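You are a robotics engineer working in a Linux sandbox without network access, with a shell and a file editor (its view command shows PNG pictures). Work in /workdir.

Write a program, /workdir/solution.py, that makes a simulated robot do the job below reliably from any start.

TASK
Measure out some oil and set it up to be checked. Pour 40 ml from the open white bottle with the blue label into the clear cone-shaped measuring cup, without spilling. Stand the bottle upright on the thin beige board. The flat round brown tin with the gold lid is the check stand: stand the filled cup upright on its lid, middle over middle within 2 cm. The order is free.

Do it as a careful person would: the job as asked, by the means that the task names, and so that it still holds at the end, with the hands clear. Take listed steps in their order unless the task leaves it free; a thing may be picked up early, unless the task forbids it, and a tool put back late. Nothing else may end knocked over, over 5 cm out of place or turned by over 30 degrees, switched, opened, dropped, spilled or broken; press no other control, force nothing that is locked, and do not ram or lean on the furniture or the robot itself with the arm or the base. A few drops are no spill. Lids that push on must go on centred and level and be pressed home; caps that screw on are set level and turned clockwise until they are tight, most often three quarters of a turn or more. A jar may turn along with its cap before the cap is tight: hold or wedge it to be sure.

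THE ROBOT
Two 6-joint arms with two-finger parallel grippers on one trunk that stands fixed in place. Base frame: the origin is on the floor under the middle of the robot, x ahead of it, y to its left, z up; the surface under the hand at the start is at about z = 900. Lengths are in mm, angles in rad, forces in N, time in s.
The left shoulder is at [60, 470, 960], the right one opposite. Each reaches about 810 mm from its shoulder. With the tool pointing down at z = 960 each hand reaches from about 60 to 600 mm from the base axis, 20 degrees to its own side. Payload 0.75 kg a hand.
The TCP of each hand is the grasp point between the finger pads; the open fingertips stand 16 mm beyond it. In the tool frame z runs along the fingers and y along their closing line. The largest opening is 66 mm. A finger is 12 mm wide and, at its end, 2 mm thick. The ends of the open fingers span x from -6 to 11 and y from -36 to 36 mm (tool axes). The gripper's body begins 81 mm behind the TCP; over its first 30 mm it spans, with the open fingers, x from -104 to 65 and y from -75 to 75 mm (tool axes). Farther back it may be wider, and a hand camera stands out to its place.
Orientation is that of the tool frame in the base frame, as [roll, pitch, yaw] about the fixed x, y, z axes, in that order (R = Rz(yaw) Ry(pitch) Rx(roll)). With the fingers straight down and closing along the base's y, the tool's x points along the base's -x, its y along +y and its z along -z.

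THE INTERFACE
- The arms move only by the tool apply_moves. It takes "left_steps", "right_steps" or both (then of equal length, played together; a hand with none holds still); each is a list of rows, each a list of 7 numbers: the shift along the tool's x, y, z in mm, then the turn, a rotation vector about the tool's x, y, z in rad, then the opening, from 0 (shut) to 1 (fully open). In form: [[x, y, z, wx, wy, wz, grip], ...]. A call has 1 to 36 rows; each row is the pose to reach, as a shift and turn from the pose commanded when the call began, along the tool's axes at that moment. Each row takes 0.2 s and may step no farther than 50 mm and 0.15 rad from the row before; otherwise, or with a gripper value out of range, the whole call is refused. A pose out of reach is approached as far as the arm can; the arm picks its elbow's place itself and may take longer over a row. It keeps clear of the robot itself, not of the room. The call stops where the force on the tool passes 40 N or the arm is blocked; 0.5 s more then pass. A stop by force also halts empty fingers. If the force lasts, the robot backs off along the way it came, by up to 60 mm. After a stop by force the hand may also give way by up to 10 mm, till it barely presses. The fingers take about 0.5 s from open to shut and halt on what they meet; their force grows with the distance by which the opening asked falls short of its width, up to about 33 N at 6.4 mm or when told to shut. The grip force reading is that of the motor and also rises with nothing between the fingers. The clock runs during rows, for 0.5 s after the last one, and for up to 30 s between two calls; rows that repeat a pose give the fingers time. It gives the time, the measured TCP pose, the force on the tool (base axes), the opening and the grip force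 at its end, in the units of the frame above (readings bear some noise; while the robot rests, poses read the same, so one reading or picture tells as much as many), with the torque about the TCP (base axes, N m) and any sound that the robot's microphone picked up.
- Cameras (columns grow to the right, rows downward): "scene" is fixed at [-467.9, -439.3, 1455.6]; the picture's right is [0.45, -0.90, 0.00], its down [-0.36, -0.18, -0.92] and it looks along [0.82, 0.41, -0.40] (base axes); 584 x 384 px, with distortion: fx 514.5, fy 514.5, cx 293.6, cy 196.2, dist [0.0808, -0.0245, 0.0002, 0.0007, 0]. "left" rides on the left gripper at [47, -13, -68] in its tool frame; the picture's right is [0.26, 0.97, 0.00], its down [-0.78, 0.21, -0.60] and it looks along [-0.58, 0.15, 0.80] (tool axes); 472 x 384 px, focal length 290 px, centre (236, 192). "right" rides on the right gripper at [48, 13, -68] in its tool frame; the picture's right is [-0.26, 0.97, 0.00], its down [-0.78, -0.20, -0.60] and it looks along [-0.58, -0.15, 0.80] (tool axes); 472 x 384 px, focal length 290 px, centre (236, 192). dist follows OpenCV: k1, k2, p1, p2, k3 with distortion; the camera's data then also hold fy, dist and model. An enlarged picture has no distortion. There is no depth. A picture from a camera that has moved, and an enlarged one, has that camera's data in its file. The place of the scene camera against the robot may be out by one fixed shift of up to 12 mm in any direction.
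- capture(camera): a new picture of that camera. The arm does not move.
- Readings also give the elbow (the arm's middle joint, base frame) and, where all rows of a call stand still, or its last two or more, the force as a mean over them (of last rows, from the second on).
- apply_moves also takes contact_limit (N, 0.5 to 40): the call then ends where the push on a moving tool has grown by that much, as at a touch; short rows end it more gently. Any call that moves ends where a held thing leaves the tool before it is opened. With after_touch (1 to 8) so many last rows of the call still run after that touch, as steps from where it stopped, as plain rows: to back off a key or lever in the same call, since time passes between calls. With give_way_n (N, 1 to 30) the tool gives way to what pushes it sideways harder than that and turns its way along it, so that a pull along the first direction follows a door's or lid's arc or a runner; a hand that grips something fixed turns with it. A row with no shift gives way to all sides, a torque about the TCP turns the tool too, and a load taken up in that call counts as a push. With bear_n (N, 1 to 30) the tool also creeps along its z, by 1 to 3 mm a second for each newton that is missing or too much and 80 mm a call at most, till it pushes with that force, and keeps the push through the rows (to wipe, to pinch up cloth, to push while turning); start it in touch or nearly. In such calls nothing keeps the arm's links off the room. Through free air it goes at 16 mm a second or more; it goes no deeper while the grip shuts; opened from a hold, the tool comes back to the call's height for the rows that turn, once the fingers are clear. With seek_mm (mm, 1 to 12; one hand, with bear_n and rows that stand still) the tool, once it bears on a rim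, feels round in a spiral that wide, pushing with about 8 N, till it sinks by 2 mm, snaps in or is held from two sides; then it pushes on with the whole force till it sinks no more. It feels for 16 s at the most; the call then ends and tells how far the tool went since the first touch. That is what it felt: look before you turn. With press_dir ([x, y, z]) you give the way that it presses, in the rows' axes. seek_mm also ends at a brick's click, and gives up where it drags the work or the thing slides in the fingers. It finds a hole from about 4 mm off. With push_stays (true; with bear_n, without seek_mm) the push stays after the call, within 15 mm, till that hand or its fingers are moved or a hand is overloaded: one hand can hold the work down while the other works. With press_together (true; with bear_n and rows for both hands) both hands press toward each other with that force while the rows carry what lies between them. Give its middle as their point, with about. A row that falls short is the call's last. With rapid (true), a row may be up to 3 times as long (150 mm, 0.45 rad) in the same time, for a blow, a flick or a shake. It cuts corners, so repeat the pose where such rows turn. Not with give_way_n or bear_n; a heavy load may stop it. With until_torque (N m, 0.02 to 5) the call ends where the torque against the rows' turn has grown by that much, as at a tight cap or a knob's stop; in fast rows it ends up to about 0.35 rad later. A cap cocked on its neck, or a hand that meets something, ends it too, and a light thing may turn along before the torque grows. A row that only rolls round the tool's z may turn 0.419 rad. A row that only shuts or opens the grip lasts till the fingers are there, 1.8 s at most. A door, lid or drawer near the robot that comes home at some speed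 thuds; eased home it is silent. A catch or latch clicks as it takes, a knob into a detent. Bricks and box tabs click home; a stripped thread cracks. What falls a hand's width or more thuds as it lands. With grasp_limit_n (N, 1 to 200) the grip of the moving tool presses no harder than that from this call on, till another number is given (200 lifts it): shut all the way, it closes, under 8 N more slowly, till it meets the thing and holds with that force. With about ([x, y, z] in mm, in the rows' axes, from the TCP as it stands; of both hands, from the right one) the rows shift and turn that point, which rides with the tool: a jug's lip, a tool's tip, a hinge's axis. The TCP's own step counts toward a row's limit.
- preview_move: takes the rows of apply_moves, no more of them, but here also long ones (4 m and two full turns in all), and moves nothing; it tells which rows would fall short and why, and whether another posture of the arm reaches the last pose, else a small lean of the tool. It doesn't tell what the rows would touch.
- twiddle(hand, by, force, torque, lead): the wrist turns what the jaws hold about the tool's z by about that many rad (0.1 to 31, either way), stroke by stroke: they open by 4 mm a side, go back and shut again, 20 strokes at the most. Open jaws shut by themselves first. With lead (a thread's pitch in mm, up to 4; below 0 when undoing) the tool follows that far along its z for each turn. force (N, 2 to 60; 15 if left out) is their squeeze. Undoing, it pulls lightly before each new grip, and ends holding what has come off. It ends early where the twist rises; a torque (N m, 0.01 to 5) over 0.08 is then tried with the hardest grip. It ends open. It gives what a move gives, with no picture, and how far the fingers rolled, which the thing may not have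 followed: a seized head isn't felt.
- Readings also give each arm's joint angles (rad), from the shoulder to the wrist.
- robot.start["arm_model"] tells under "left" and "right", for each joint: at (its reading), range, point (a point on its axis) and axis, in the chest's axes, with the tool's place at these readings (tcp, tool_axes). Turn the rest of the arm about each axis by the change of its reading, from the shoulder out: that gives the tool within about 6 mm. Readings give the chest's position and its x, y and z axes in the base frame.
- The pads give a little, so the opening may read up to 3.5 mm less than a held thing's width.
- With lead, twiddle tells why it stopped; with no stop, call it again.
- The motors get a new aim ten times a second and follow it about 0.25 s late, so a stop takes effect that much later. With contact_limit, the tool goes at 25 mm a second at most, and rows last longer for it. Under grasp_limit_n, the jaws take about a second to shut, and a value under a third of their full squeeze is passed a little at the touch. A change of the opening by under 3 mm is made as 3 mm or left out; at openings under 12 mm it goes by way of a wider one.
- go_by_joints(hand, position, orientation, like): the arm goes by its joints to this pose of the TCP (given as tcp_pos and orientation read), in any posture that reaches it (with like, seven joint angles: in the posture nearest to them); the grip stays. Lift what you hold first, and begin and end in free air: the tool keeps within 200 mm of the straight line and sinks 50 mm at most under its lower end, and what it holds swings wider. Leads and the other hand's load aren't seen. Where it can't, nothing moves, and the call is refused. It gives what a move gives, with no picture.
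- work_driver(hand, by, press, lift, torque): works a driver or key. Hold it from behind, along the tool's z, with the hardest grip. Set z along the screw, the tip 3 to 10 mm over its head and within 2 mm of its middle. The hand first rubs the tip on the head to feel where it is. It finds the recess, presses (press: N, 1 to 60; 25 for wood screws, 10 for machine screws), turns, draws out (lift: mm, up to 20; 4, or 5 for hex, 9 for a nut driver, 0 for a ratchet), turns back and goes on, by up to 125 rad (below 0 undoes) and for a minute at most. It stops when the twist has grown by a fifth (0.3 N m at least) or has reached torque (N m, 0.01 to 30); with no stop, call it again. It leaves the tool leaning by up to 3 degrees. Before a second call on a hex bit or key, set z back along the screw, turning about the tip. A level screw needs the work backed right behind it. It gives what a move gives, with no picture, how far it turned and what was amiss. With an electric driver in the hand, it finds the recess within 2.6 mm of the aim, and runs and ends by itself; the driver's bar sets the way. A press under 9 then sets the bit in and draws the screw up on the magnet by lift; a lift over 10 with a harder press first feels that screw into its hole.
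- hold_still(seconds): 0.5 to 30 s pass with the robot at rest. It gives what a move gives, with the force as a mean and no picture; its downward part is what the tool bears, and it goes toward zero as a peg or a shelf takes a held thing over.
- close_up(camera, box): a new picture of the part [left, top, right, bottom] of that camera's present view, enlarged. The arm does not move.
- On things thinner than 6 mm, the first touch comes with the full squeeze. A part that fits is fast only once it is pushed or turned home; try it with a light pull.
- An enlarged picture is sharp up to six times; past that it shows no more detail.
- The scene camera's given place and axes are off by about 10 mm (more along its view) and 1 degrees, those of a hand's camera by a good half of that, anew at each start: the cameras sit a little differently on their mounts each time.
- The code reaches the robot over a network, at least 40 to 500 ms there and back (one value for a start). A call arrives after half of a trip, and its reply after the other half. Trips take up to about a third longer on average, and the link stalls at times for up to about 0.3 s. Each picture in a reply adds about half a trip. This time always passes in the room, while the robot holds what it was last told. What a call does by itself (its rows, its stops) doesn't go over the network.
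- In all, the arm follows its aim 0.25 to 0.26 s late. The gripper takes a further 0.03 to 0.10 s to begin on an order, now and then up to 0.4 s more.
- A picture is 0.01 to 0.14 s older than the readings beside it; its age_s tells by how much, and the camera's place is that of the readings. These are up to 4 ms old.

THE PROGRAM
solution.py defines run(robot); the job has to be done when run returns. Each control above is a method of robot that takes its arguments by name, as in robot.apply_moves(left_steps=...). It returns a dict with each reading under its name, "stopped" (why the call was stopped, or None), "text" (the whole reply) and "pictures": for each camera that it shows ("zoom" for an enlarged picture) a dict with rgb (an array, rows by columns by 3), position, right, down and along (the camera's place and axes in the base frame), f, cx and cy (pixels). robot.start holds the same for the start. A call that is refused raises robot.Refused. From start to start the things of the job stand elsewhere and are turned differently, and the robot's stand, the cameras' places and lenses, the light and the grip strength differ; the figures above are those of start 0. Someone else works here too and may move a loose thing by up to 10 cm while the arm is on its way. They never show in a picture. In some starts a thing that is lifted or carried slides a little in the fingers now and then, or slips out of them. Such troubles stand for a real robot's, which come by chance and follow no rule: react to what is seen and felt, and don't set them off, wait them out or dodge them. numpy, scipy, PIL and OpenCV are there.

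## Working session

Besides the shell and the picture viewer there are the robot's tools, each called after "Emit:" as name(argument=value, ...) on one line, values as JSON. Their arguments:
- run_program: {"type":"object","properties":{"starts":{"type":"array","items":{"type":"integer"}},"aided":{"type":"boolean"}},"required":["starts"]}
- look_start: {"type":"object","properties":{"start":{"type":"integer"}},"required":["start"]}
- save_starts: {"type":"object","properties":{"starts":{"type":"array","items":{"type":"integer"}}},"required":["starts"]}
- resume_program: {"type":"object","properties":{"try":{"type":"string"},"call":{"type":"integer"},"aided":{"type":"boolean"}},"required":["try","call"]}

Start 0 reads:
t: 0.0
left_tcp_pos: [300.7, 470.2, 1179.4]
left_orientation: [-3.142, -0.007, -3.141]
left_wrist_force: [-0.1, 0.2, 0.2]
left_ft_torque: [-0.01, 0.0, -0.02]
left_opening: 66.0
left_gripper_force: 0.0
left_joint angles: [-0.002, -0.311, 0.0, 1.487, 0.0, 1.974, -0.002]
left_elbow: [24.9, 470.0, 1264.0]
right_tcp_pos: [313.4, -277.6, 1182.5]
right_orientation: [-3.136, -0.004, -3.14]
right_wrist_force: [0.3, -0.4, 0.0]
right_ft_torque: [0.0, 0.02, 0.01]
right_opening: 66.0
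right_gripper_force: 0.1
right_joint angles: [0.651, -0.049, 0.0, 1.21, -0.002, 1.99, 0.648]
right_elbow: [95.0, -443.1, 1263.0]
chest position: [-0.1, -0.0, 960.1]
chest axes: [[1.0, -0.0002, 0.0], [0.0002, 1.0, 0.0], [0.0, 0.0, 1.0]]
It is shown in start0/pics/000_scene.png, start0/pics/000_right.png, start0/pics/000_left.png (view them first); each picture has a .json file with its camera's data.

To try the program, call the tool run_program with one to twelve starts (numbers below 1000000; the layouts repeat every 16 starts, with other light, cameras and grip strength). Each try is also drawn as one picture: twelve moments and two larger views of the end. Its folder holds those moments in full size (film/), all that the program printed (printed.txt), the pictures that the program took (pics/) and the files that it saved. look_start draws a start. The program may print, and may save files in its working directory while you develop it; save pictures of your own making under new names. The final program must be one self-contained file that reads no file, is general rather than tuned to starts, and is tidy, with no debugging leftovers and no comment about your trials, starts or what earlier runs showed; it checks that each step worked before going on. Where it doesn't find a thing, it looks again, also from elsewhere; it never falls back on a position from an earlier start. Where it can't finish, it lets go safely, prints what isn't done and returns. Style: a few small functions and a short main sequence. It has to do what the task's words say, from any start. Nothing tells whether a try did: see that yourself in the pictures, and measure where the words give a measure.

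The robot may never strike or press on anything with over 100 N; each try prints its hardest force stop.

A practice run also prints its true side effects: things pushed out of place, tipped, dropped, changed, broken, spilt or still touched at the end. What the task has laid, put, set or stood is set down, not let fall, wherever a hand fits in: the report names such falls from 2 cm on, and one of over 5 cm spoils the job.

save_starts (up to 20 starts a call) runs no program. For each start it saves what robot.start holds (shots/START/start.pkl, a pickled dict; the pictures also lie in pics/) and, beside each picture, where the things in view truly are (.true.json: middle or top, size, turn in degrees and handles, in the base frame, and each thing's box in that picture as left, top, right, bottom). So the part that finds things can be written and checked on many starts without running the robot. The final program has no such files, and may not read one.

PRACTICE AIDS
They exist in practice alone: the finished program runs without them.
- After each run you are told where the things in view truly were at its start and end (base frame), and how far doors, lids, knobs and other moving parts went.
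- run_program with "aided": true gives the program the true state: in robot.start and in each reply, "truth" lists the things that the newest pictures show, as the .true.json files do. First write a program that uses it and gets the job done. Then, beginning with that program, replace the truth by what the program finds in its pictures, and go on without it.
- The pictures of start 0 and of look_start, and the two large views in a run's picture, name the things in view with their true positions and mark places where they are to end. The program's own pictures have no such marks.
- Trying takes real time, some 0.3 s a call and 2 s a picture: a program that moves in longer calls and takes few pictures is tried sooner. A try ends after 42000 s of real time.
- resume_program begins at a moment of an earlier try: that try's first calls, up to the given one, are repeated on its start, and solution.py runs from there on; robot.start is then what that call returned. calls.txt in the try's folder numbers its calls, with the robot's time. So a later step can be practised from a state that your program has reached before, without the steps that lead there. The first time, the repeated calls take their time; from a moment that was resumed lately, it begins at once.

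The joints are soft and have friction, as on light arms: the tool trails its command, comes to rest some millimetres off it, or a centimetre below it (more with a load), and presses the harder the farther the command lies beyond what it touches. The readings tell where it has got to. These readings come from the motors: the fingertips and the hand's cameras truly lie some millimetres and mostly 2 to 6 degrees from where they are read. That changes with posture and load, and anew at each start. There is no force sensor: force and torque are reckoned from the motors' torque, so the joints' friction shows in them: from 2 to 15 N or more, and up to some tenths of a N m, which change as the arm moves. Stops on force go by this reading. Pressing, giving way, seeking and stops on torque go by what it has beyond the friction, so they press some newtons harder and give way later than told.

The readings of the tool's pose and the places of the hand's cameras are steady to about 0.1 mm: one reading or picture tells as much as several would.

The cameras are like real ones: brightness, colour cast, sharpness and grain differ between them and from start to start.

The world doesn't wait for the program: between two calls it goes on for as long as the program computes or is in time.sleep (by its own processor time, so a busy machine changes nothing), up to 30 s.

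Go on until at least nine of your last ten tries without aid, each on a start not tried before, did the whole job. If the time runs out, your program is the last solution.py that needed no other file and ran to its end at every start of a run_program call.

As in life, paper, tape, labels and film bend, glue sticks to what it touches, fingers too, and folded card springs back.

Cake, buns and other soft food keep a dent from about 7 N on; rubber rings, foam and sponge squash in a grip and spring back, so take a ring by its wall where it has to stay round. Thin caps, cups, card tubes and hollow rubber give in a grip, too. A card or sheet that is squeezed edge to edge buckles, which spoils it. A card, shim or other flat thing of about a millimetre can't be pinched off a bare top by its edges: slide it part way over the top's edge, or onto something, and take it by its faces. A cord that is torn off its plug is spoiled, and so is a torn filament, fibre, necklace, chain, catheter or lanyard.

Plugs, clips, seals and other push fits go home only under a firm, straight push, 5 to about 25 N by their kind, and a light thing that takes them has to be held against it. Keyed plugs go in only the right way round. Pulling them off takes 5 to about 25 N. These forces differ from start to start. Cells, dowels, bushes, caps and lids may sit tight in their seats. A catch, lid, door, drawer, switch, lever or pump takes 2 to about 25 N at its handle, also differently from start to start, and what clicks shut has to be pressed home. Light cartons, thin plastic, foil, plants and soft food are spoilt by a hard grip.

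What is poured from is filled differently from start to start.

```bash
cd /workdir; ls -laR . | head -50; for f in start0/pics/*.json; do echo $f; cat $f; echo; done; nproc; free -g; python3 -c "import numpy, scipy, cv2, PIL; print(numpy.__version__, scipy.__version__, cv2.__version__, PIL.__version__)"; python3 --version; pip list 2>/dev/null
```

```text
.:
total 16
drwxr-xr-x  4 agent agent 4096 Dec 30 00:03 .
drwxr-xr-x 22 root  root  4096 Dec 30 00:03 ..
drwxr-xr-x  2 agent agent 4096 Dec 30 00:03 pics
drwxr-xr-x  3 agent agent 4096 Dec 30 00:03 start0

./pics:
total 8
drwxr-xr-x 2 agent agent 4096 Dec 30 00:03 .
drwxr-xr-x 4 agent agent 4096 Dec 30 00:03 ..

./start0:
total 12
drwxr-xr-x 3 agent agent 4096 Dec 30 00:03 .
drwxr-xr-x 4 agent agent 4096 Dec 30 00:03 ..
drwxr-xr-x 2 agent agent 4096 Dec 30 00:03 pics

./start0/pics:
total 864
drwxr-xr-x 2 agent agent   4096 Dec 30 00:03 .
drwxr-xr-x 3 agent agent   4096 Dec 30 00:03 ..
-rw-r--r-- 1 agent agent    196 Jan  1  1970 000_left.json
-rw-r--r-- 1 agent agent 266232 Jan  1  1970 000_left.png
-rw-r--r-- 1 agent agent    198 Jan  1  1970 000_right.json
-rw-r--r-- 1 agent agent 228084 Jan  1  1970 000_right.png
-rw-r--r-- 1 agent agent    275 Jan  1  1970 000_scene.json
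-rw-r--r-- 1 agent agent 367839 Jan  1  1970 000_scene.png
start0/pics/000_left.json
{"position": [255.1, 457.1, 1247.7], "right": [-0.2554, 0.9668, 0.0032], "down": [0.7808, 0.2043, 0.5905], "along": [0.5702, 0.1533, -0.8071], "f": 289.9, "cx": 236.0, "cy": 192.0, "age_s": 0.025}
start0/pics/000_right.json
{"position": [265.6, -264.8, 1250.8], "right": [0.2542, 0.9672, -0.0058], "down": [0.7791, -0.2011, 0.5938], "along": [0.573, -0.1554, -0.8047], "f": 289.9, "cx": 236.0, "cy": 192.0, "age_s": 0.023}
start0/pics/000_scene.json
{"position": [-467.9, -439.3, 1455.6], "right": [0.4459, -0.8951, 0.0], "down": [-0.3593, -0.179, -0.9159], "along": [0.8198, 0.4084, -0.4015], "f": 514.5, "cx": 293.6, "cy": 196.2, "fy": 514.5, "dist": [0.0808, -0.0245, 0.0002, 0.0007, 0], "model": "radial", "age_s": 0.079}
2
               total        used        free      shared  buff/cache   available
Mem:               3           0           3           0           0           3
Swap:              0           0           0
2.3.5 1.16.1 4.12.0 12.3.0
Python 3.13.15
```

View /workdir/start0/pics/000_scene.png

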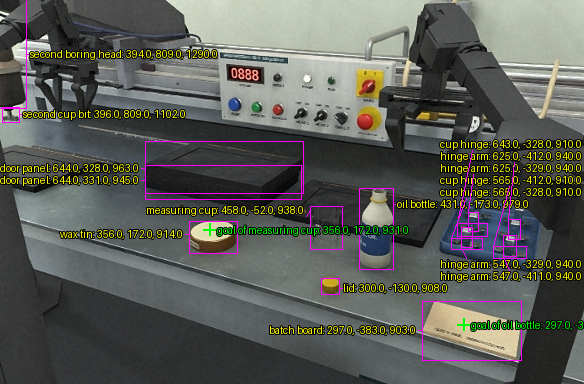

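View /workdir/start0/pics/000_right.png

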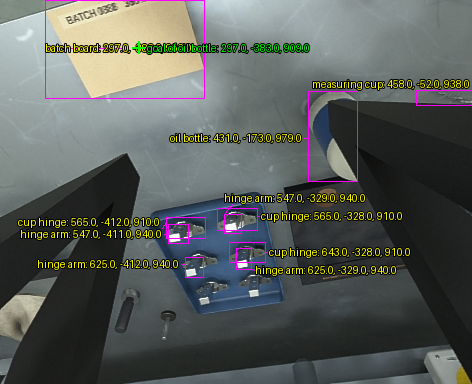

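View /workdir/start0/pics/000_left.png

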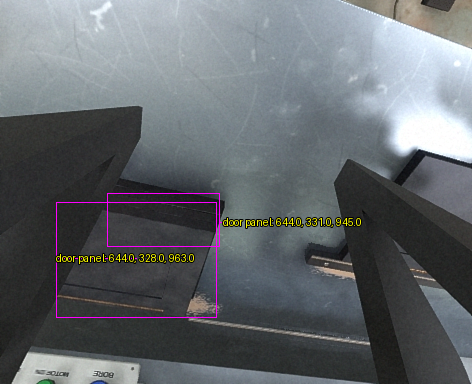

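Emit:
save_starts(starts=[0,1,2,3,4,5,6,7,8,9,10,11,12,13,14,15])

```text
shots/0: start.pkl, pics/000_scene.true.json, pics/000_right.true.json, pics/000_left.true.json
shots/1: start.pkl, pics/000_scene.true.json, pics/000_right.true.json, pics/000_left.true.json
shots/2: start.pkl, pics/000_scene.true.json, pics/000_right.true.json, pics/000_left.true.json
shots/3: start.pkl, pics/000_scene.true.json, pics/000_right.true.json, pics/000_left.true.json
shots/4: start.pkl, pics/000_scene.true.json, pics/000_right.true.json, pics/000_left.true.json
shots/5: start.pkl, pics/000_scene.true.json, pics/000_right.true.json, pics/000_left.true.json
shots/6: start.pkl, pics/000_scene.true.json, pics/000_right.true.json, pics/000_left.true.json
shots/7: start.pkl, pics/000_scene.true.json, pics/000_right.true.json, pics/000_left.true.json
shots/8: start.pkl, pics/000_scene.true.json, pics/000_right.true.json, pics/000_left.true.json
shots/9: start.pkl, pics/000_scene.true.json, pics/000_right.true.json, pics/000_left.true.json
shots/10: start.pkl, pics/000_scene.true.json, pics/000_right.true.json, pics/000_left.true.json
shots/11: start.pkl, pics/000_scene.true.json, pics/000_right.true.json, pics/000_left.true.json
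shots/12: start.pkl, pics/000_scene.true.json, pics/000_right.true.json, pics/000_left.true.json
shots/13: start.pkl, pics/000_scene.true.json, pics/000_right.true.json, pics/000_left.true.json
shots/14: start.pkl, pics/000_scene.true.json, pics/000_right.true.json, pics/000_left.true.json
shots/15: start.pkl, pics/000_scene.true.json, pics/000_right.true.json, pics/000_left.true.json
```

```bash
cd /workdir; ls -R shots/0; cat shots/0/pics/000_scene.true.json; python3 -c "
import pickle, numpy as np
d=pickle.load(open('shots/0/start.pkl','rb'))
for k,v in d.items():
    if k=='pictures':
        for c,p in v.items(): print(c,{a:(b if a!='rgb' else b.shape) for a,b in p.items()})
    else: print(k,':',v)
"
```

```text
shots/0:
pics
start.pkl

shots/0/pics:
000_left.json
000_left.png
000_left.true.json
000_right.json
000_right.png
000_right.true.json
000_scene.json
000_scene.png
000_scene.true.json
{"time_s": 0.0, "things": [{"name": "oil bottle", "centre": [431.0, -173.0, 979.0], "size": [60.0, 60.0, 158.0], "yaw": -139.0, "tilt": 0, "foot_top_z": [900.0, 1058.0], "box": [359, 188, 393, 269]}, {"name": "measuring cup", "centre": [458.0, -52.0, 938.0], "size": [68.0, 66.0, 75.0], "yaw": -107.0, "tilt": 0, "foot_top_z": [900.0, 975.0], "box": [310, 206, 342, 249]}, {"name": "batch board", "centre": [297.0, -383.0, 903.0], "size": [140.0, 90.0, 6.0], "yaw": 90.0, "tilt": 0, "foot_top_z": [900.0, 906.0], "box": [422, 301, 521, 360]}, {"name": "wax tin", "centre": [356.0, 172.0, 914.0], "size": [100.0, 100.0, 28.0], "yaw": -110.0, "tilt": 0, "foot_top_z": [900.0, 928.0], "box": [189, 221, 237, 253]}, {"name": "lid", "centre": [300.0, -130.0, 908.0], "size": [32.0, 32.0, 16.0], "yaw": -90.0, "tilt": 0, "foot_top_z": [900.0, 916.0], "box": [321, 278, 339, 294]}, {"name": "hinge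 arm", "centre": [547.0, -329.0, 940.0], "handles": [[539.0, -329.0, 954.0]], "moves": "turns", "axis": [-0.03, 1.0, 0.0], "pivot": [559.0, -328.0, 917.0], "now": -0.0, "shut_open": [0.0, 100.0], "box": [461, 227, 472, 247]}, {"name": "second cup bit", "centre": [396.0, 809.0, 1102.0], "moves": "turns", "axis": [0.0, 0.0, 1.0], "pivot": [396.0, 809.0, 1110.0], "now": 0.0, "shut_open": [0.0, 360.0], "box": [2, 107, 19, 122]}, {"name": "hinge arm", "centre": [547.0, -411.0, 940.0], "handles": [[539.0, -411.0, 954.0]], "moves": "turns", "axis": [0.05, 1.0, 0.0], "pivot": [559.0, -412.0, 917.0], "now": -0.0, "shut_open": [0.0, 100.0], "box": [503, 235, 516, 256]}, {"name": "second boring head", "centre": [394.0, 809.0, 1290.0], "moves": "slides", "axis": [0.0, 0.0, -1.0], "now": -0.0, "shut_open": [0.0, 192.0], "box": [-11, -5, 26, 108]}, {"name": "cup hinge", "centre": [565.0, -328.0, 910.0], "size": [62.0, 35.0, 13.0], "yaw": -88.0, "tilt": 0, "foot_top_z": [904.0, 917.0], "box": [451, 238, 482, 249]}, {"name": "cup hinge", "centre": [565.0, -412.0, 910.0], "size": [62.0, 35.0, 13.0], "yaw": -93.0, "tilt": 0, "foot_top_z": [904.0, 917.0], "box": [493, 246, 526, 258]}, {"name": "hinge arm", "centre": [625.0, -329.0, 940.0], "handles": [[617.0, -330.0, 954.0]], "moves": "turns", "axis": [-0.07, 1.0, 0.0], "pivot": [637.0, -329.0, 917.0], "now": -0.0, "shut_open": [0.0, 100.0], "box": [468, 212, 478, 231]}, {"name": "hinge arm", "centre": [625.0, -412.0, 940.0], "handles": [[617.0, -412.0, 954.0]], "moves": "turns", "axis": [0.0, 1.0, 0.0], "pivot": [637.0, -412.0, 917.0], "now": -0.0, "shut_open": [0.0, 100.0], "box": [508, 219, 520, 239]}, {"name": "door panel", "centre": [644.0, 328.0, 963.0], "size": [360.0, 225.0, 18.0], "yaw": -90.0, "tilt": 0, "foot_top_z": [954.0, 972.0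], "box": [145, 141, 303, 193]}, {"name": "cup hinge", "centre": [643.0, -328.0, 910.0], "size": [62.0, 35.0, 13.0], "yaw": -86.0, "tilt": 0, "foot_top_z": [904.0, 917.0], "box": [457, 223, 487, 236]}, {"name": "door panel", "centre": [644.0, 331.0, 945.0], "size": [360.0, 225.0, 18.0], "yaw": -91.0, "tilt": 0, "foot_top_z": [936.0, 954.0], "box": [145, 165, 301, 199]}]}stopped : None
text : t: 0.0
left_tcp_pos: [300.7, 470.2, 1179.4]
left_orientation: [-3.142, -0.007, -3.141]
left_wrist_force: [-0.1, 0.2, 0.2]
left_ft_torque: [-0.01, 0.0, -0.02]
left_opening: 66.0
left_gripper_force: 0.0
left_joint angles: [-0.002, -0.311, 0.0, 1.487, 0.0, 1.974, -0.002]
left_elbow: [24.9, 470.0, 1264.0]
right_tcp_pos: [313.4, -277.6, 1182.5]
right_orientation: [-3.136, -0.004, -3.14]
right_wrist_force: [0.3, -0.4, 0.0]
right_ft_torque: [0.0, 0.02, 0.01]
right_opening: 66.0
right_gripper_force: 0.1
right_joint angles: [0.651, -0.049, 0.0, 1.21, -0.002, 1.99, 0.648]
right_elbow: [95.0, -443.1, 1263.0]
chest position: [-0.1, -0.0, 960.1]
chest axes: [[1.0, -0.0002, 0.0], [0.0002, 1.0, 0.0], [0.0, 0.0, 1.0]]
t : 0.0
left_tcp_pos : [300.7, 470.2, 1179.4]
left_orientation : [-3.142, -0.007, -3.141]
left_wrist_force : [-0.1, 0.2, 0.2]
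left_ft_torque : [-0.01, 0.0, -0.02]
left_opening : 66.0
left_gripper_force : 0.0
left_joint angles : [-0.002, -0.311, 0.0, 1.487, 0.0, 1.974, -0.002]
left_elbow : [24.9, 470.0, 1264.0]
right_tcp_pos : [313.4, -277.6, 1182.5]
right_orientation : [-3.136, -0.004, -3.14]
right_wrist_force : [0.3, -0.4, 0.0]
right_ft_torque : [0.0, 0.02, 0.01]
right_opening : 66.0
right_gripper_force : 0.1
right_joint angles : [0.651, -0.049, 0.0, 1.21, -0.002, 1.99, 0.648]
right_elbow : [95.0, -443.1, 1263.0]
chest position : [-0.1, -0.0, 960.1]
chest axes : [[1.0, -0.0002, 0.0], [0.0002, 1.0, 0.0], [0.0, 0.0, 1.0]]
scene {'position': array([-467.9, -439.3, 1455.6]), 'right': array([ 0.4459, -0.8951,  0.    ]), 'down': array([-0.3593, -0.179 , -0.9159]), 'along': array([ 0.8198,  0.4084, -0.4015]), 'f': 514.5, 'cx': 293.6, 'cy': 196.2, 'fy': 514.5, 'dist': array([ 0.0808, -0.0245,  0.0002,  0.0007,  0.    ]), 'model': 'radial', 'age_s': 0.079, 'rgb': (384, 584, 3)}
right {'position': array([ 265.6, -264.8, 1250.8]), 'right': array([ 0.2542,  0.9672, -0.0058]), 'down': array([ 0.7791, -0.2011,  0.5938]), 'along': array([ 0.573 , -0.1554, -0.8047]), 'f': 289.9, 'cx': 236.0, 'cy': 192.0, 'age_s': 0.023, 'rgb': (384, 472, 3)}
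left {'position': array([ 255.1,  457.1, 1247.7]), 'right': array([-0.2554,  0.9668,  0.0032]), 'down': array([0.7808, 0.2043, 0.5905]), 'along': array([ 0.5702,  0.1533, -0.8071]), 'f': 289.9, 'cx': 236.0, 'cy': 192.0, 'age_s': 0.025, 'rgb': (384, 472, 3)}
arm_model : {'left': {'at': [-0.00105, -0.30997, 0.0, 1.4865, 0.00052, 1.97362, -0.00122], 'range': [[-3.05433, 3.05433], [-1.81514, 1.22173], [0.0, 0.0], [0.03491, 3.10669], [-3.05433, 3.05433], [-1.8326, 2.19911], [-3.05433, 3.05433]], 'point': [[60.0, 470.0, -48.1], [60.0, 470.0, 0.0], [60.0, 470.0, 0.0], [25.2, 470.0, 303.9], [209.8, 470.1, 380.7], [302.2, 470.2, 419.1], [301.3, 470.2, 314.4]], 'axis': [[0.0, 0.0, -1.0], [-0.001, 1.0, 0.0], [0.0, 0.0, 0.0], [-0.001, 1.0, 0.0], [-0.9233, -0.0009, -0.3842], [-0.0008, 1.0, -0.0004], [0.0084, 0.0004, 1.0]], 'slides': [False, False, False, False, False, False, False], 'tcp': [300.6, 470.2, 219.4], 'tool_axes': [[-1.0, -0.0004, 0.0076], [-0.0004, 1.0, -0.0004], [-0.0076, -0.0004, -1.0]]}, 'right': {'at': [0.65101, -0.04974, 0.0, 1.20969, -0.00209, 1.98915, 0.64664], 'range': [[-3.05433, 3.05433], [-1.81514, 1.22173], [0.0, 0.0], [0.03491, 3.10669], [-3.05433, 3.05433], [-1.8326, 2.19911], [-3.05433, 3.05433]], 'point': [[60.0, -470.0, -48.0], [60.0, -470.0, 0.0], [60.0, -470.0, 0.0], [95.4, -443.0, 302.6], [241.3, -331.9, 382.5], [314.2, -276.3, 422.4], [313.7, -277.0, 317.7]], 'axis': [[0.0, 0.0, 1.0], [-0.606, 0.7955, 0.0], [0.0, 0.0, 0.0], [-0.606, 0.7955, 0.0], [0.7293, 0.5556, 0.3994], [-0.6053, 0.796, -0.0019], [-0.0049, -0.0061, -1.0]], 'slides': [False, False, False, False, False, False, False], 'tcp': [313.3, -277.5, 222.7], 'tool_axes': [[-1.0, -0.0027, 0.0041], [-0.0027, 1.0, -0.0061], [-0.0041, -0.0061, -1.0]]}}
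```

```bash
cd /workdir; mkdir -p dev; cat > dev/montage.py <<'E'
import pickle, numpy as np, cv2, sys
for j in range(4):
    ims=[]
    for s in range(4*j,4*j+4):
        d=pickle.load(open(f'shots/{s}/start.pkl','rb'))
        im=d['pictures']['scene']['rgb'][:,:,::-1].copy()
        im=cv2.resize(im,None,fx=1.5,fy=1.5,interpolation=cv2.INTER_CUBIC)
        cv2.putText(im,str(s),(10,30),0,1,(0,255,255),2)
        ims.append(im)
    cv2.imwrite(f'dev/m{j}.png',np.vstack([np.hstack(ims[:2]),np.hstack(ims[2:])]))
E
python3 dev/montage.py
```

```text
(no output)
```

View /workdir/dev/m0.png

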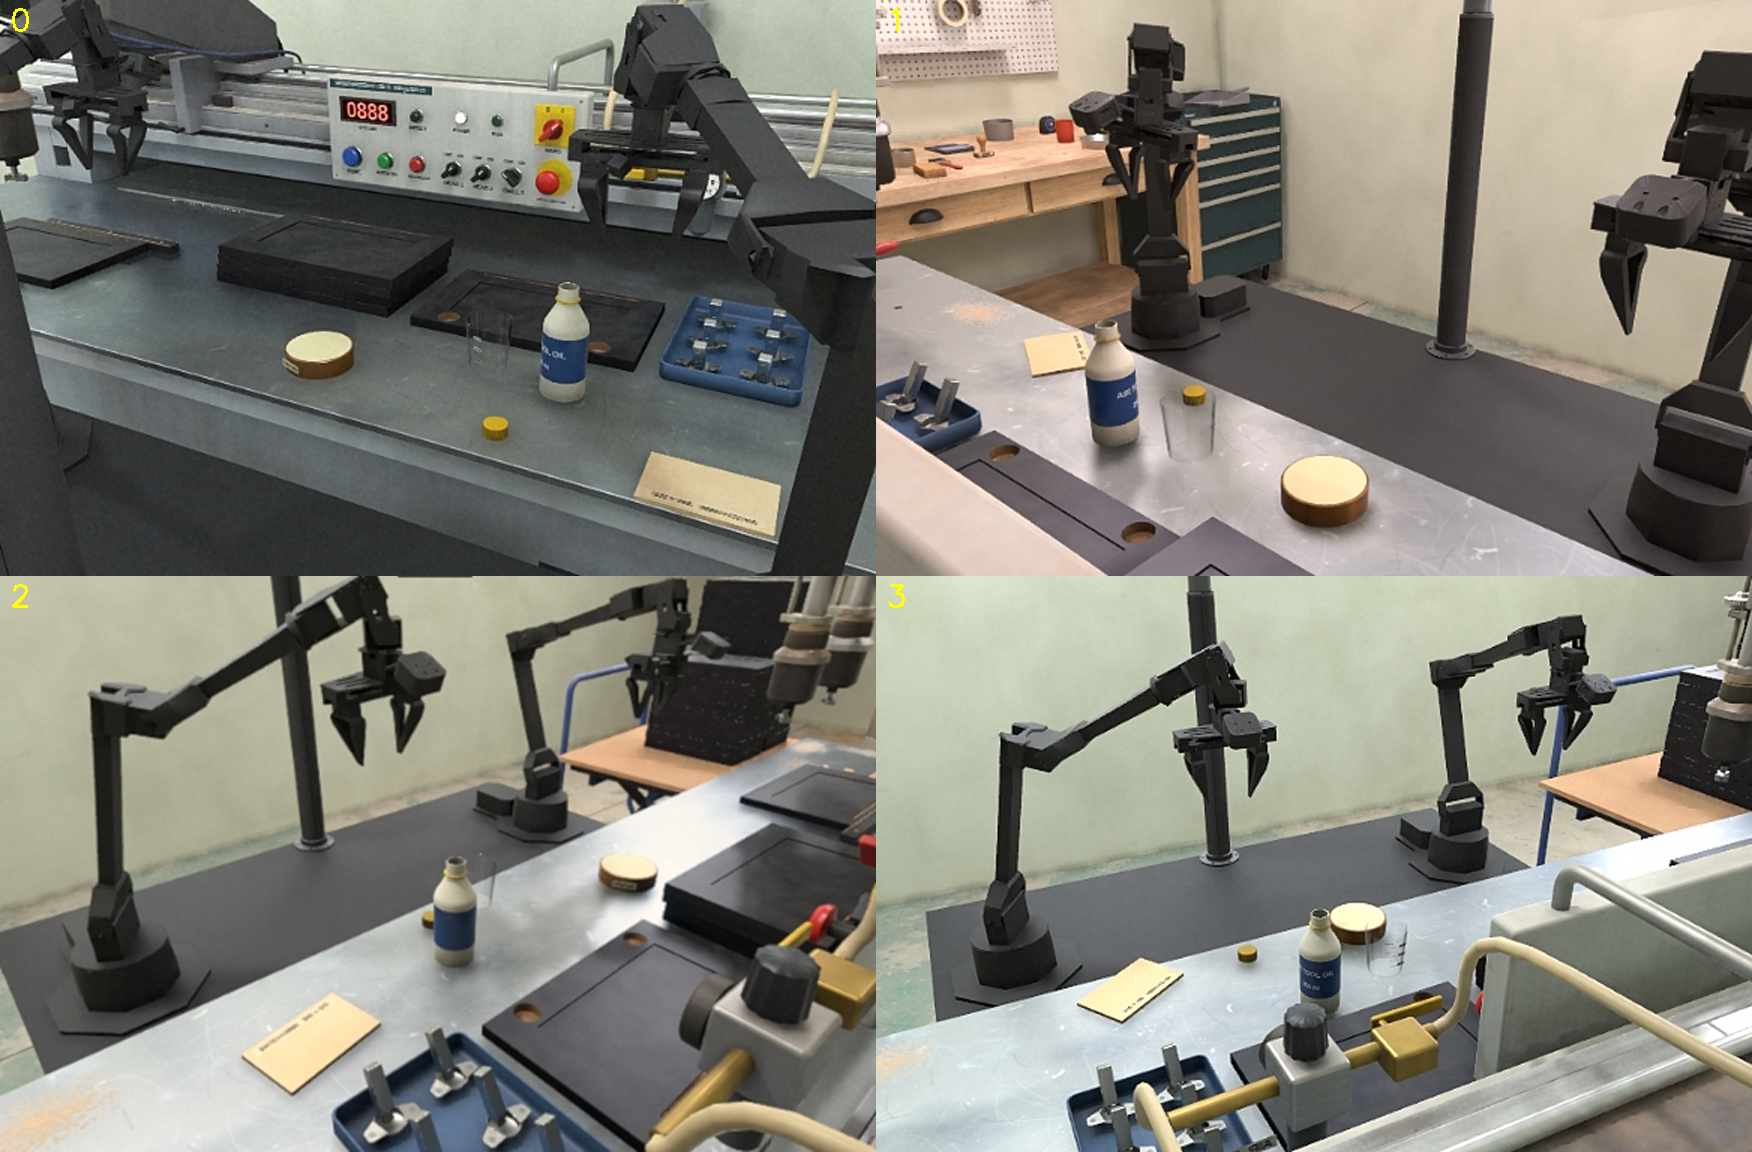

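View /workdir/dev/m1.png

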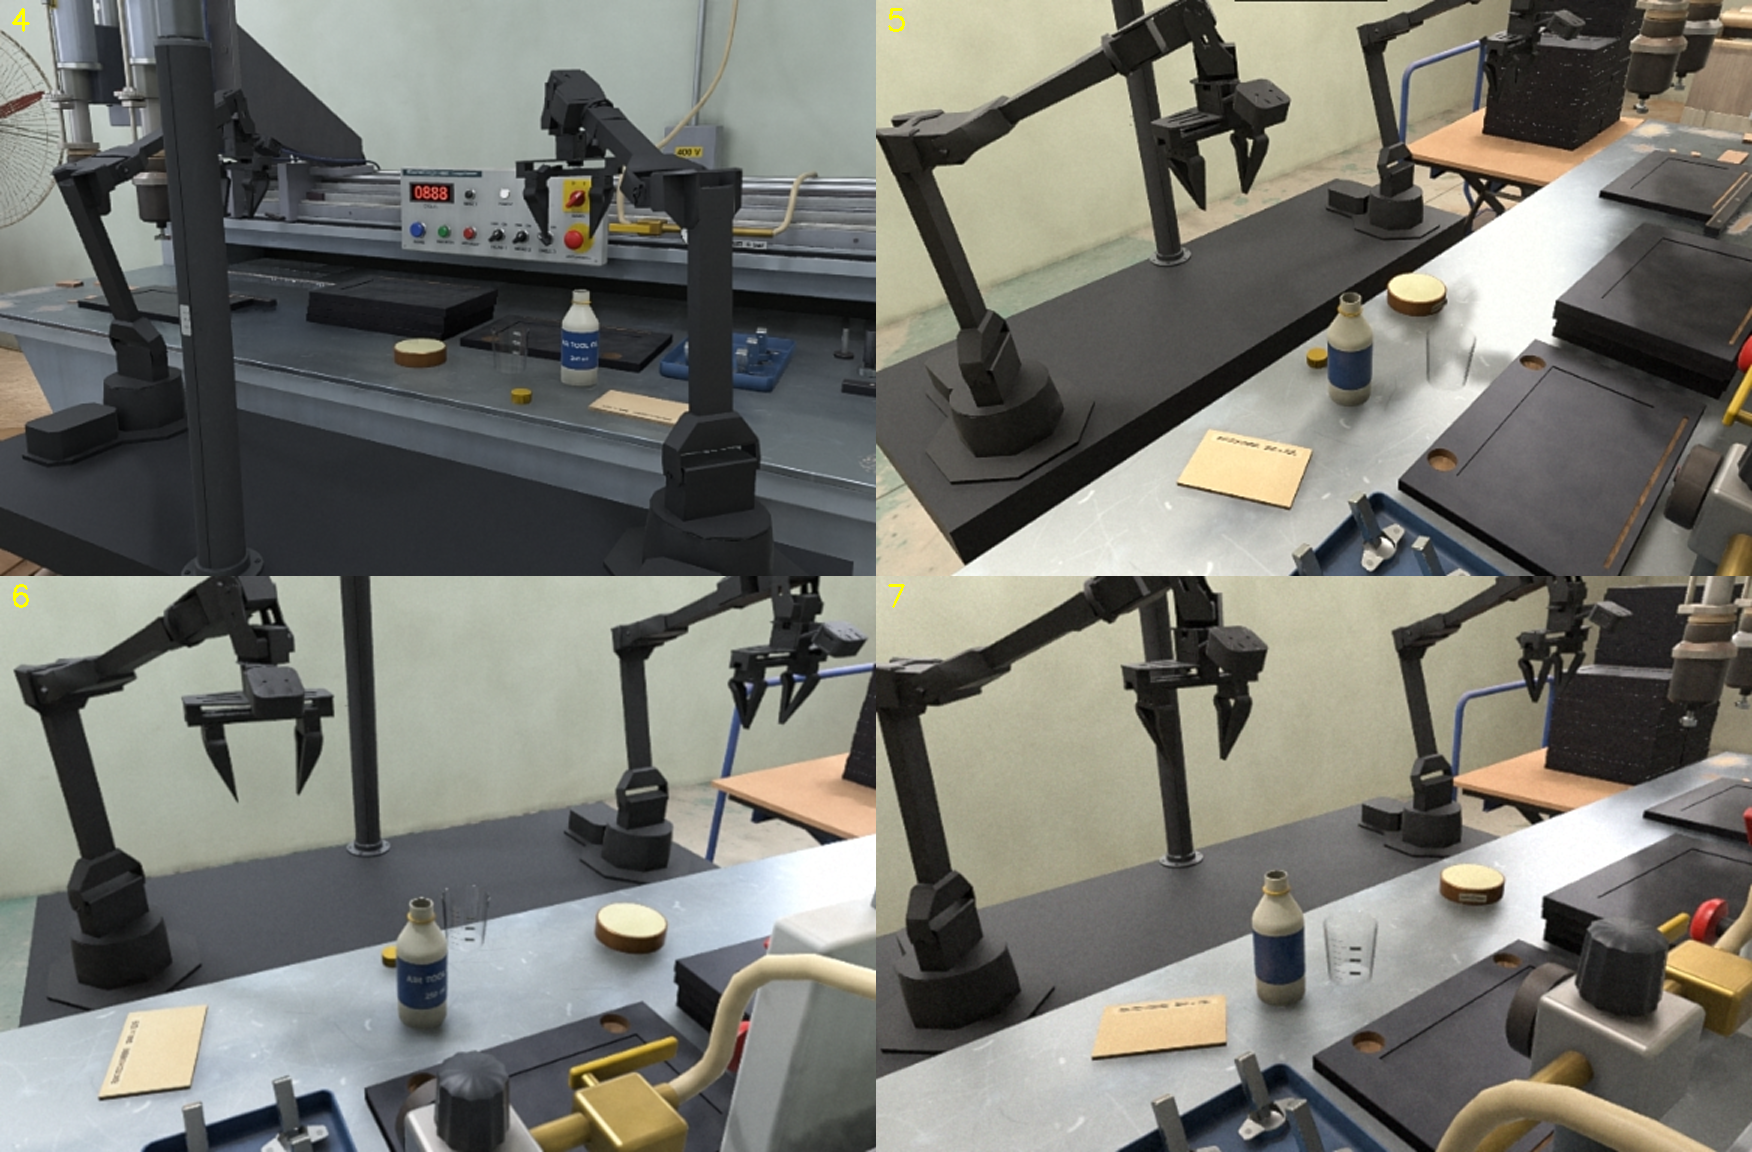

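View /workdir/dev/m2.png

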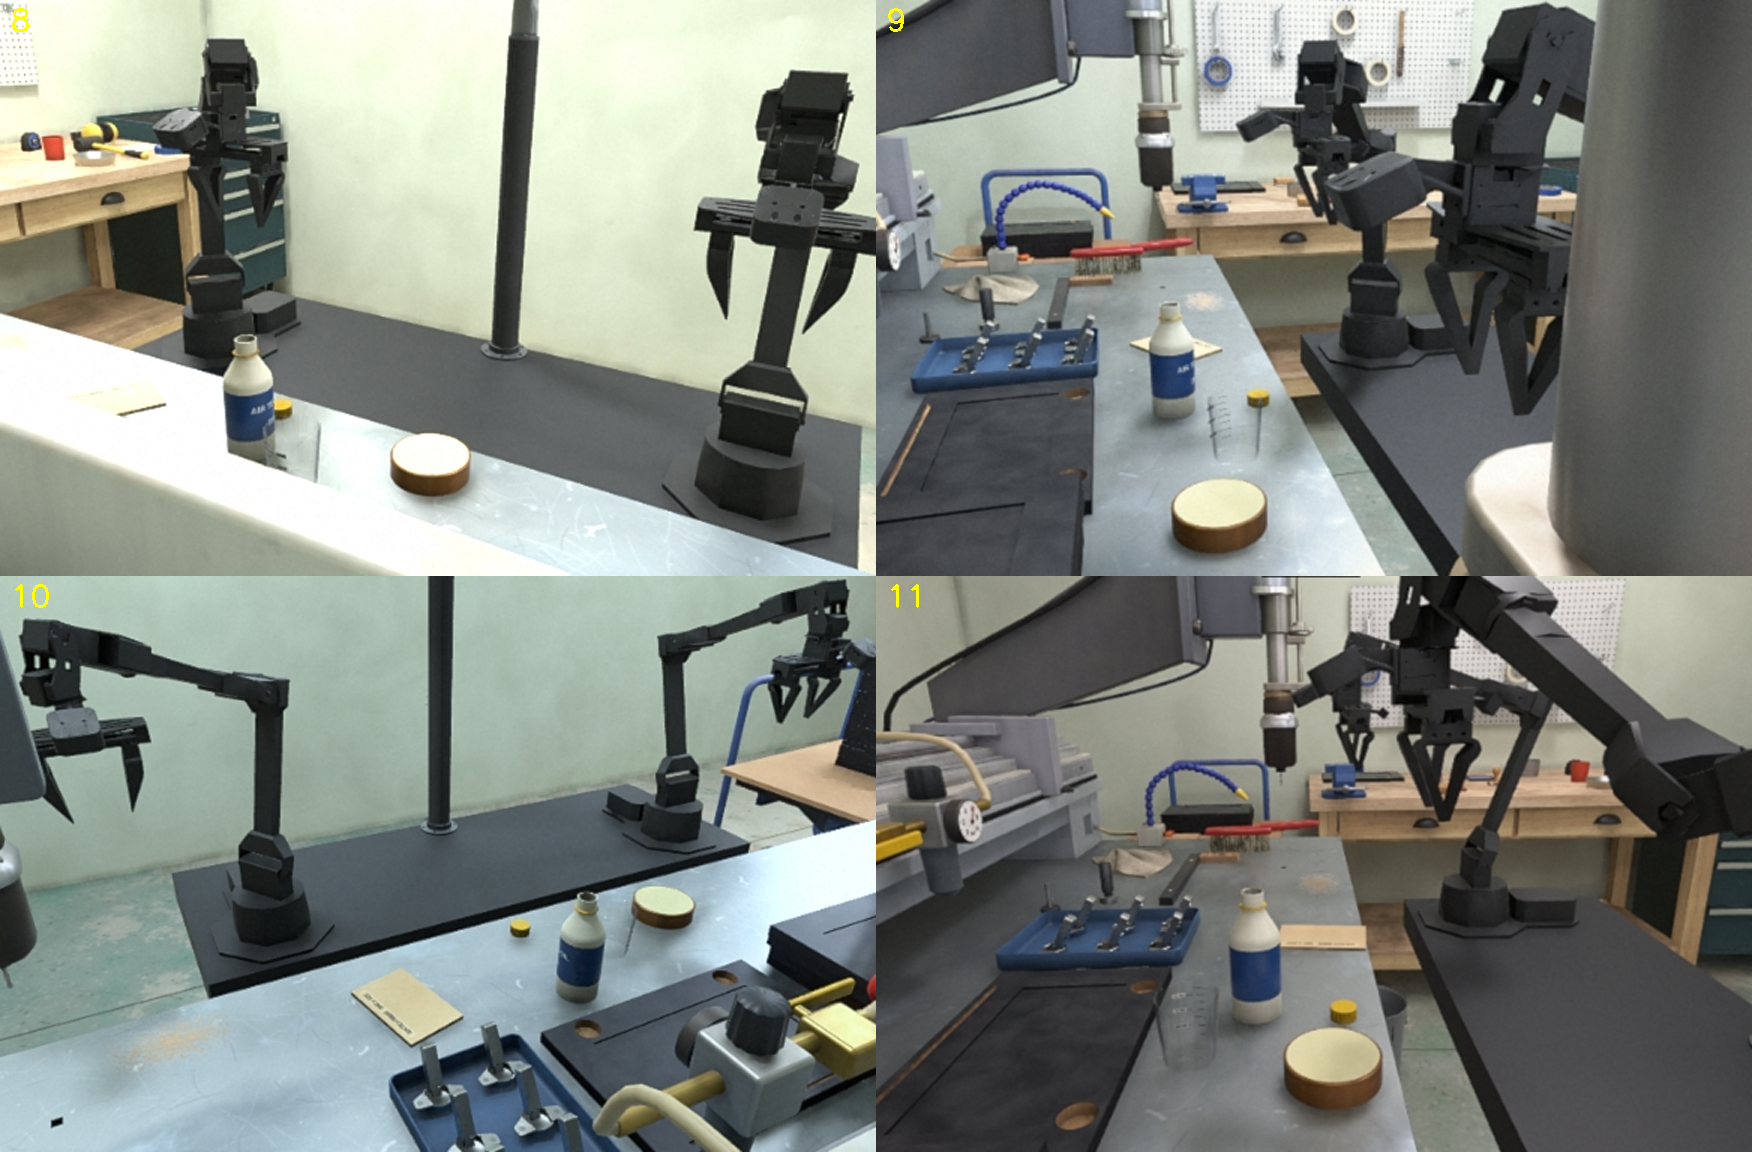

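View /workdir/dev/m3.png

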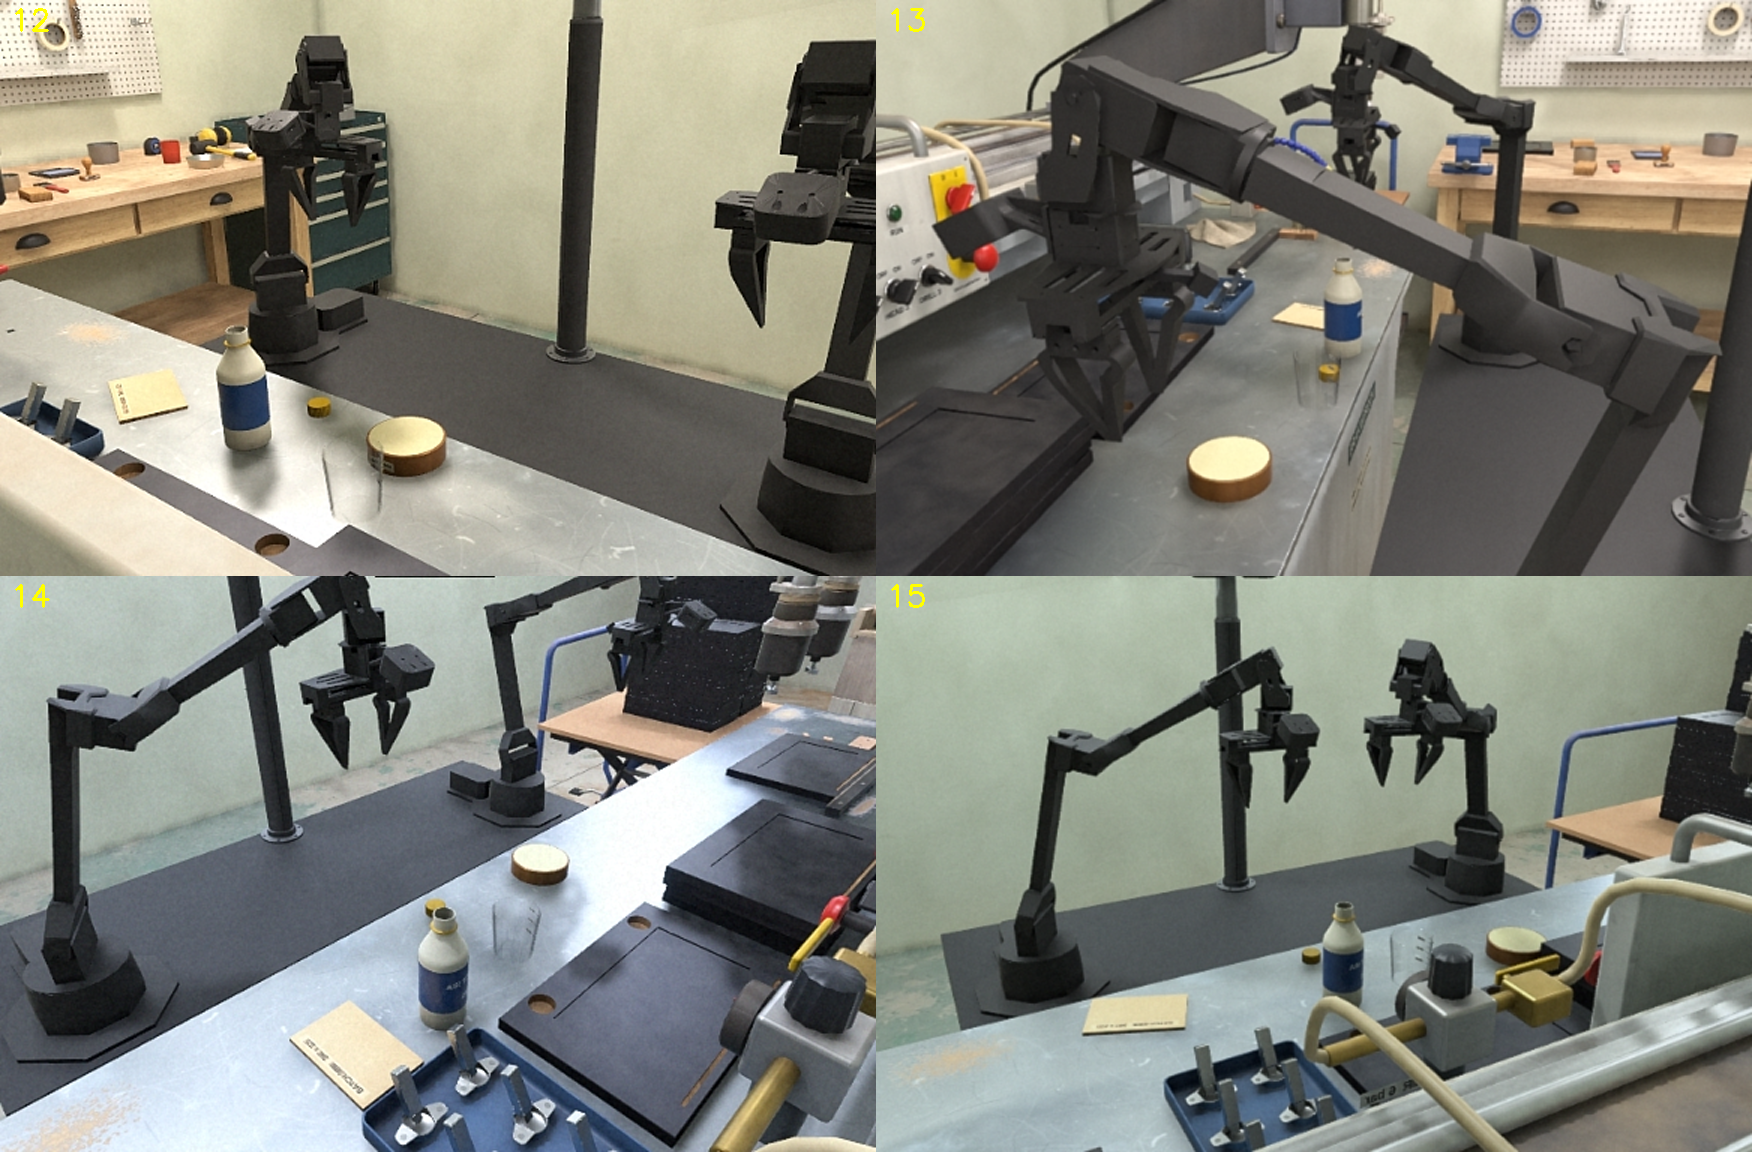

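```bash
cd /workdir; python3 -c "
import pickle, json, numpy as np
for s in range(16):
    d=pickle.load(open(f'shots/{s}/start.pkl','rb'))
    T=json.load(open(f'shots/{s}/pics/000_scene.true.json'))['things']
    p=d['pictures']['scene']
    print(s,'cam',p['position'],p['along'],p['f'],'L',d['left_tcp_pos'],'R',d['right_tcp_pos'], d['chest position'])
    for t in T:
        if t['name'] in ('oil bottle','measuring cup','batch board','wax tin','lid'): print('    ',t['name'],t['centre'],t['size'],t['yaw'],t['foot_top_z'],t['box'])
    print('    others',sorted(set(t['name'] for t in T)-{'oil bottle','measuring cup','batch board','wax tin','lid'}))
"
```

```text
0 cam [-467.9 -439.3 1455.6] [ 0.8198  0.4084 -0.4015] 514.5 L [300.7, 470.2, 1179.4] R [313.4, -277.6, 1182.5] [-0.1, -0.0, 960.1]
     oil bottle [431.0, -173.0, 979.0] [60.0, 60.0, 158.0] -139.0 [900.0, 1058.0] [359, 188, 393, 269]
     measuring cup [458.0, -52.0, 938.0] [68.0, 66.0, 75.0] -107.0 [900.0, 975.0] [310, 206, 342, 249]
     batch board [297.0, -383.0, 903.0] [140.0, 90.0, 6.0] 90.0 [900.0, 906.0] [422, 301, 521, 360]
     wax tin [356.0, 172.0, 914.0] [100.0, 100.0, 28.0] -110.0 [900.0, 928.0] [189, 221, 237, 253]
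     lid [300.0, -130.0, 908.0] [32.0, 32.0, 16.0] -90.0 [900.0, 916.0] [321, 278, 339, 294]
    others ['cup hinge', 'door panel', 'hinge arm', 'second boring head', 'second cup bit']
1 cam [ 936.4  613.3 1434.1] [-0.7285 -0.5816 -0.362 ] 514.5 L [300.8, 470.5, 1177.8] R [273.3, -225.3, 1182.4] [-0.0, -0.1, 960.0]
     oil bottle [428.0, -139.0, 979.0] [60.0, 60.0, 158.0] -135.0 [900.0, 1058.0] [139, 213, 176, 298]
     measuring cup [393.0, -36.0, 938.0] [68.0, 66.0, 75.0] -120.0 [900.0, 975.0] [189, 258, 227, 309]
     batch board [332.0, -409.0, 903.0] [140.0, 90.0, 6.0] 63.0 [900.0, 906.0] [98, 221, 143, 252]
     wax tin [365.0, 156.0, 914.0] [100.0, 100.0, 28.0] -15.0 [900.0, 928.0] [270, 303, 329, 352]
     lid [300.0, -130.0, 908.0] [32.0, 32.0, 16.0] -90.0 [900.0, 916.0] [204, 257, 220, 271]
    others ['cup hinge', 'door panel', 'hinge arm']
2 cam [ 919.1 -610.4 1420.9] [-0.6747  0.5812 -0.455 ] 400.4 L [300.6, 470.3, 1158.3] R [258.5, -132.8, 1181.9] [-0.2, -0.0, 960.1]
     oil bottle [389.0, -113.0, 979.0] [60.0, 60.0, 158.0] -142.0 [900.0, 1058.0] [289, 187, 318, 261]
     measuring cup [296.0, 20.0, 938.0] [68.0, 66.0, 75.0] -25.0 [900.0, 975.0] [310, 185, 331, 223]
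     batch board [404.0, -356.0, 903.0] [140.0, 90.0, 6.0] 101.0 [900.0, 906.0] [160, 278, 254, 348]
     wax tin [417.0, 285.0, 914.0] [100.0, 100.0, 28.0] 27.0 [900.0, 928.0] [399, 185, 439, 211]
     lid [300.0, -80.0, 908.0] [32.0, 32.0, 16.0] -90.0 [900.0, 916.0] [281, 223, 289, 236]
    others ['cup hinge', 'door panel', 'hinge arm', 'second boring head', 'second cup bit']
3 cam [1320.9 -503.8 1608.9] [-0.8019  0.3981 -0.4455] 514.5 L [300.2, 469.8, 1177.6] R [257.0, -135.1, 1181.8] [-0.0, -0.0, 959.9]
     oil bottle [468.0, -79.0, 979.0] [60.0, 60.0, 158.0] 35.0 [900.0, 1058.0] [282, 222, 310, 292]
     measuring cup [428.0, 58.0, 938.0] [68.0, 66.0, 75.0] 98.0 [900.0, 975.0] [326, 227, 355, 267]
     batch board [304.0, -324.0, 903.0] [140.0, 90.0, 6.0] -56.0 [900.0, 906.0] [134, 255, 205, 299]
     wax tin [306.0, 75.0, 914.0] [100.0, 100.0, 28.0] 144.0 [900.0, 928.0] [302, 218, 341, 246]
     lid [300.0, -130.0, 908.0] [32.0, 32.0, 16.0] -90.0 [900.0, 916.0] [241, 246, 254, 258]
    others ['door panel', 'hinge arm', 'second boring head', 'second cup bit', 'second depth wheel']
4 cam [-751.6 -620.5 1328.6] [ 0.84    0.5083 -0.19  ] 514.5 L [301.0, 470.6, 1179.3] R [290.5, -202.2, 1182.5] [-0.1, 0.0, 960.0]
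     oil bottle [431.0, -175.0, 979.0] [60.0, 60.0, 158.0] -69.0 [900.0, 1058.0] [374, 193, 400, 258]
     measuring cup [439.0, -41.0, 938.0] [68.0, 66.0, 75.0] 84.0 [900.0, 975.0] [328, 216, 353, 249]
     batch board [358.0, -307.0, 903.0] [140.0, 90.0, 6.0] 88.0 [900.0, 906.0] [392, 260, 459, 285]
     wax tin [407.0, 131.0, 914.0] [100.0, 100.0, 28.0] 90.0 [900.0, 928.0] [262, 226, 298, 245]
     lid [300.0, -130.0, 908.0] [32.0, 32.0, 16.0] -90.0 [900.0, 916.0] [341, 259, 355, 269]
    others ['cup hinge', 'door panel', 'hinge arm', 'second boring head', 'second cup bit', 'second depth wheel']
5 cam [ 857.7 -672.  1465.7] [-0.5747  0.6238 -0.5297] 409.2 L [300.7, 469.4, 1178.4] R [276.2, -221.2, 1183.0] [0.1, -0.1, 959.7]
     oil bottle [432.0, -154.0, 979.0] [60.0, 60.0, 158.0] -121.0 [900.0, 1058.0] [301, 195, 332, 271]
     measuring cup [516.0, -38.0, 938.0] [68.0, 66.0, 75.0] 117.0 [900.0, 975.0] [366, 215, 400, 260]
     batch board [425.0, -341.0, 903.0] [140.0, 90.0, 6.0] 26.0 [900.0, 906.0] [200, 286, 291, 340]
     wax tin [363.0, 110.0, 914.0] [100.0, 100.0, 28.0] 84.0 [900.0, 928.0] [340, 182, 381, 211]
     lid [350.0, -130.0, 908.0] [32.0, 32.0, 16.0] -90.0 [900.0, 916.0] [287, 232, 301, 246]
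    others ['hinge arm', 'second boring head', 'second cup bit']
6 cam [1084.9 -408.5 1458.6] [-0.82    0.3544 -0.4494] 471.1 L [300.3, 470.1, 1179.6] R [313.9, -276.9, 1182.6] [-0.0, -0.0, 960.2]
     oil bottle [425.0, -138.0, 979.0] [60.0, 60.0, 158.0] 103.0 [900.0, 1058.0] [263, 214, 299, 302]
     measuring cup [292.0, -17.0, 938.0] [68.0, 66.0, 75.0] 63.0 [900.0, 975.0] [294, 206, 327, 250]
     batch board [361.0, -437.0, 903.0] [140.0, 90.0, 6.0] 166.0 [900.0, 906.0] [65, 286, 139, 350]
     wax tin [373.0, 211.0, 914.0] [100.0, 100.0, 28.0] -143.0 [900.0, 928.0] [396, 218, 445, 252]
     lid [300.0, -130.0, 908.0] [32.0, 32.0, 16.0] -90.0 [900.0, 916.0] [255, 247, 264, 261]
    others ['cup hinge', 'door panel', 'hinge arm']
7 cam [ 955.8 -583.3 1365.2] [-0.7101  0.5885 -0.3866] 437.1 L [300.5, 470.1, 1178.4] R [286.0, -209.3, 1181.7] [-0.1, -0.1, 960.0]
     oil bottle [400.0, -190.0, 979.0] [60.0, 60.0, 158.0] -90.0 [900.0, 1058.0] [250, 196, 286, 287]
     measuring cup [425.0, -99.0, 938.0] [68.0, 66.0, 75.0] 46.0 [900.0, 975.0] [298, 223, 335, 274]
     batch board [367.0, -330.0, 903.0] [140.0, 90.0, 6.0] 59.0 [900.0, 906.0] [143, 279, 234, 323]
     wax tin [369.0, 212.0, 914.0] [100.0, 100.0, 28.0] 40.0 [900.0, 928.0] [375, 192, 419, 220]Traceback (most recent call last):
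  File "<string>", line 9, in <module>
    if t['name'] in ('oil bottle','measuring cup','batch board','wax tin','lid'): print('    ',t['name'],t['centre'],t['size'],t['yaw'],t['foot_top_z'],t['box'])
                                                                                                                                                        ~^^^^^^^
KeyError: 'box'
```

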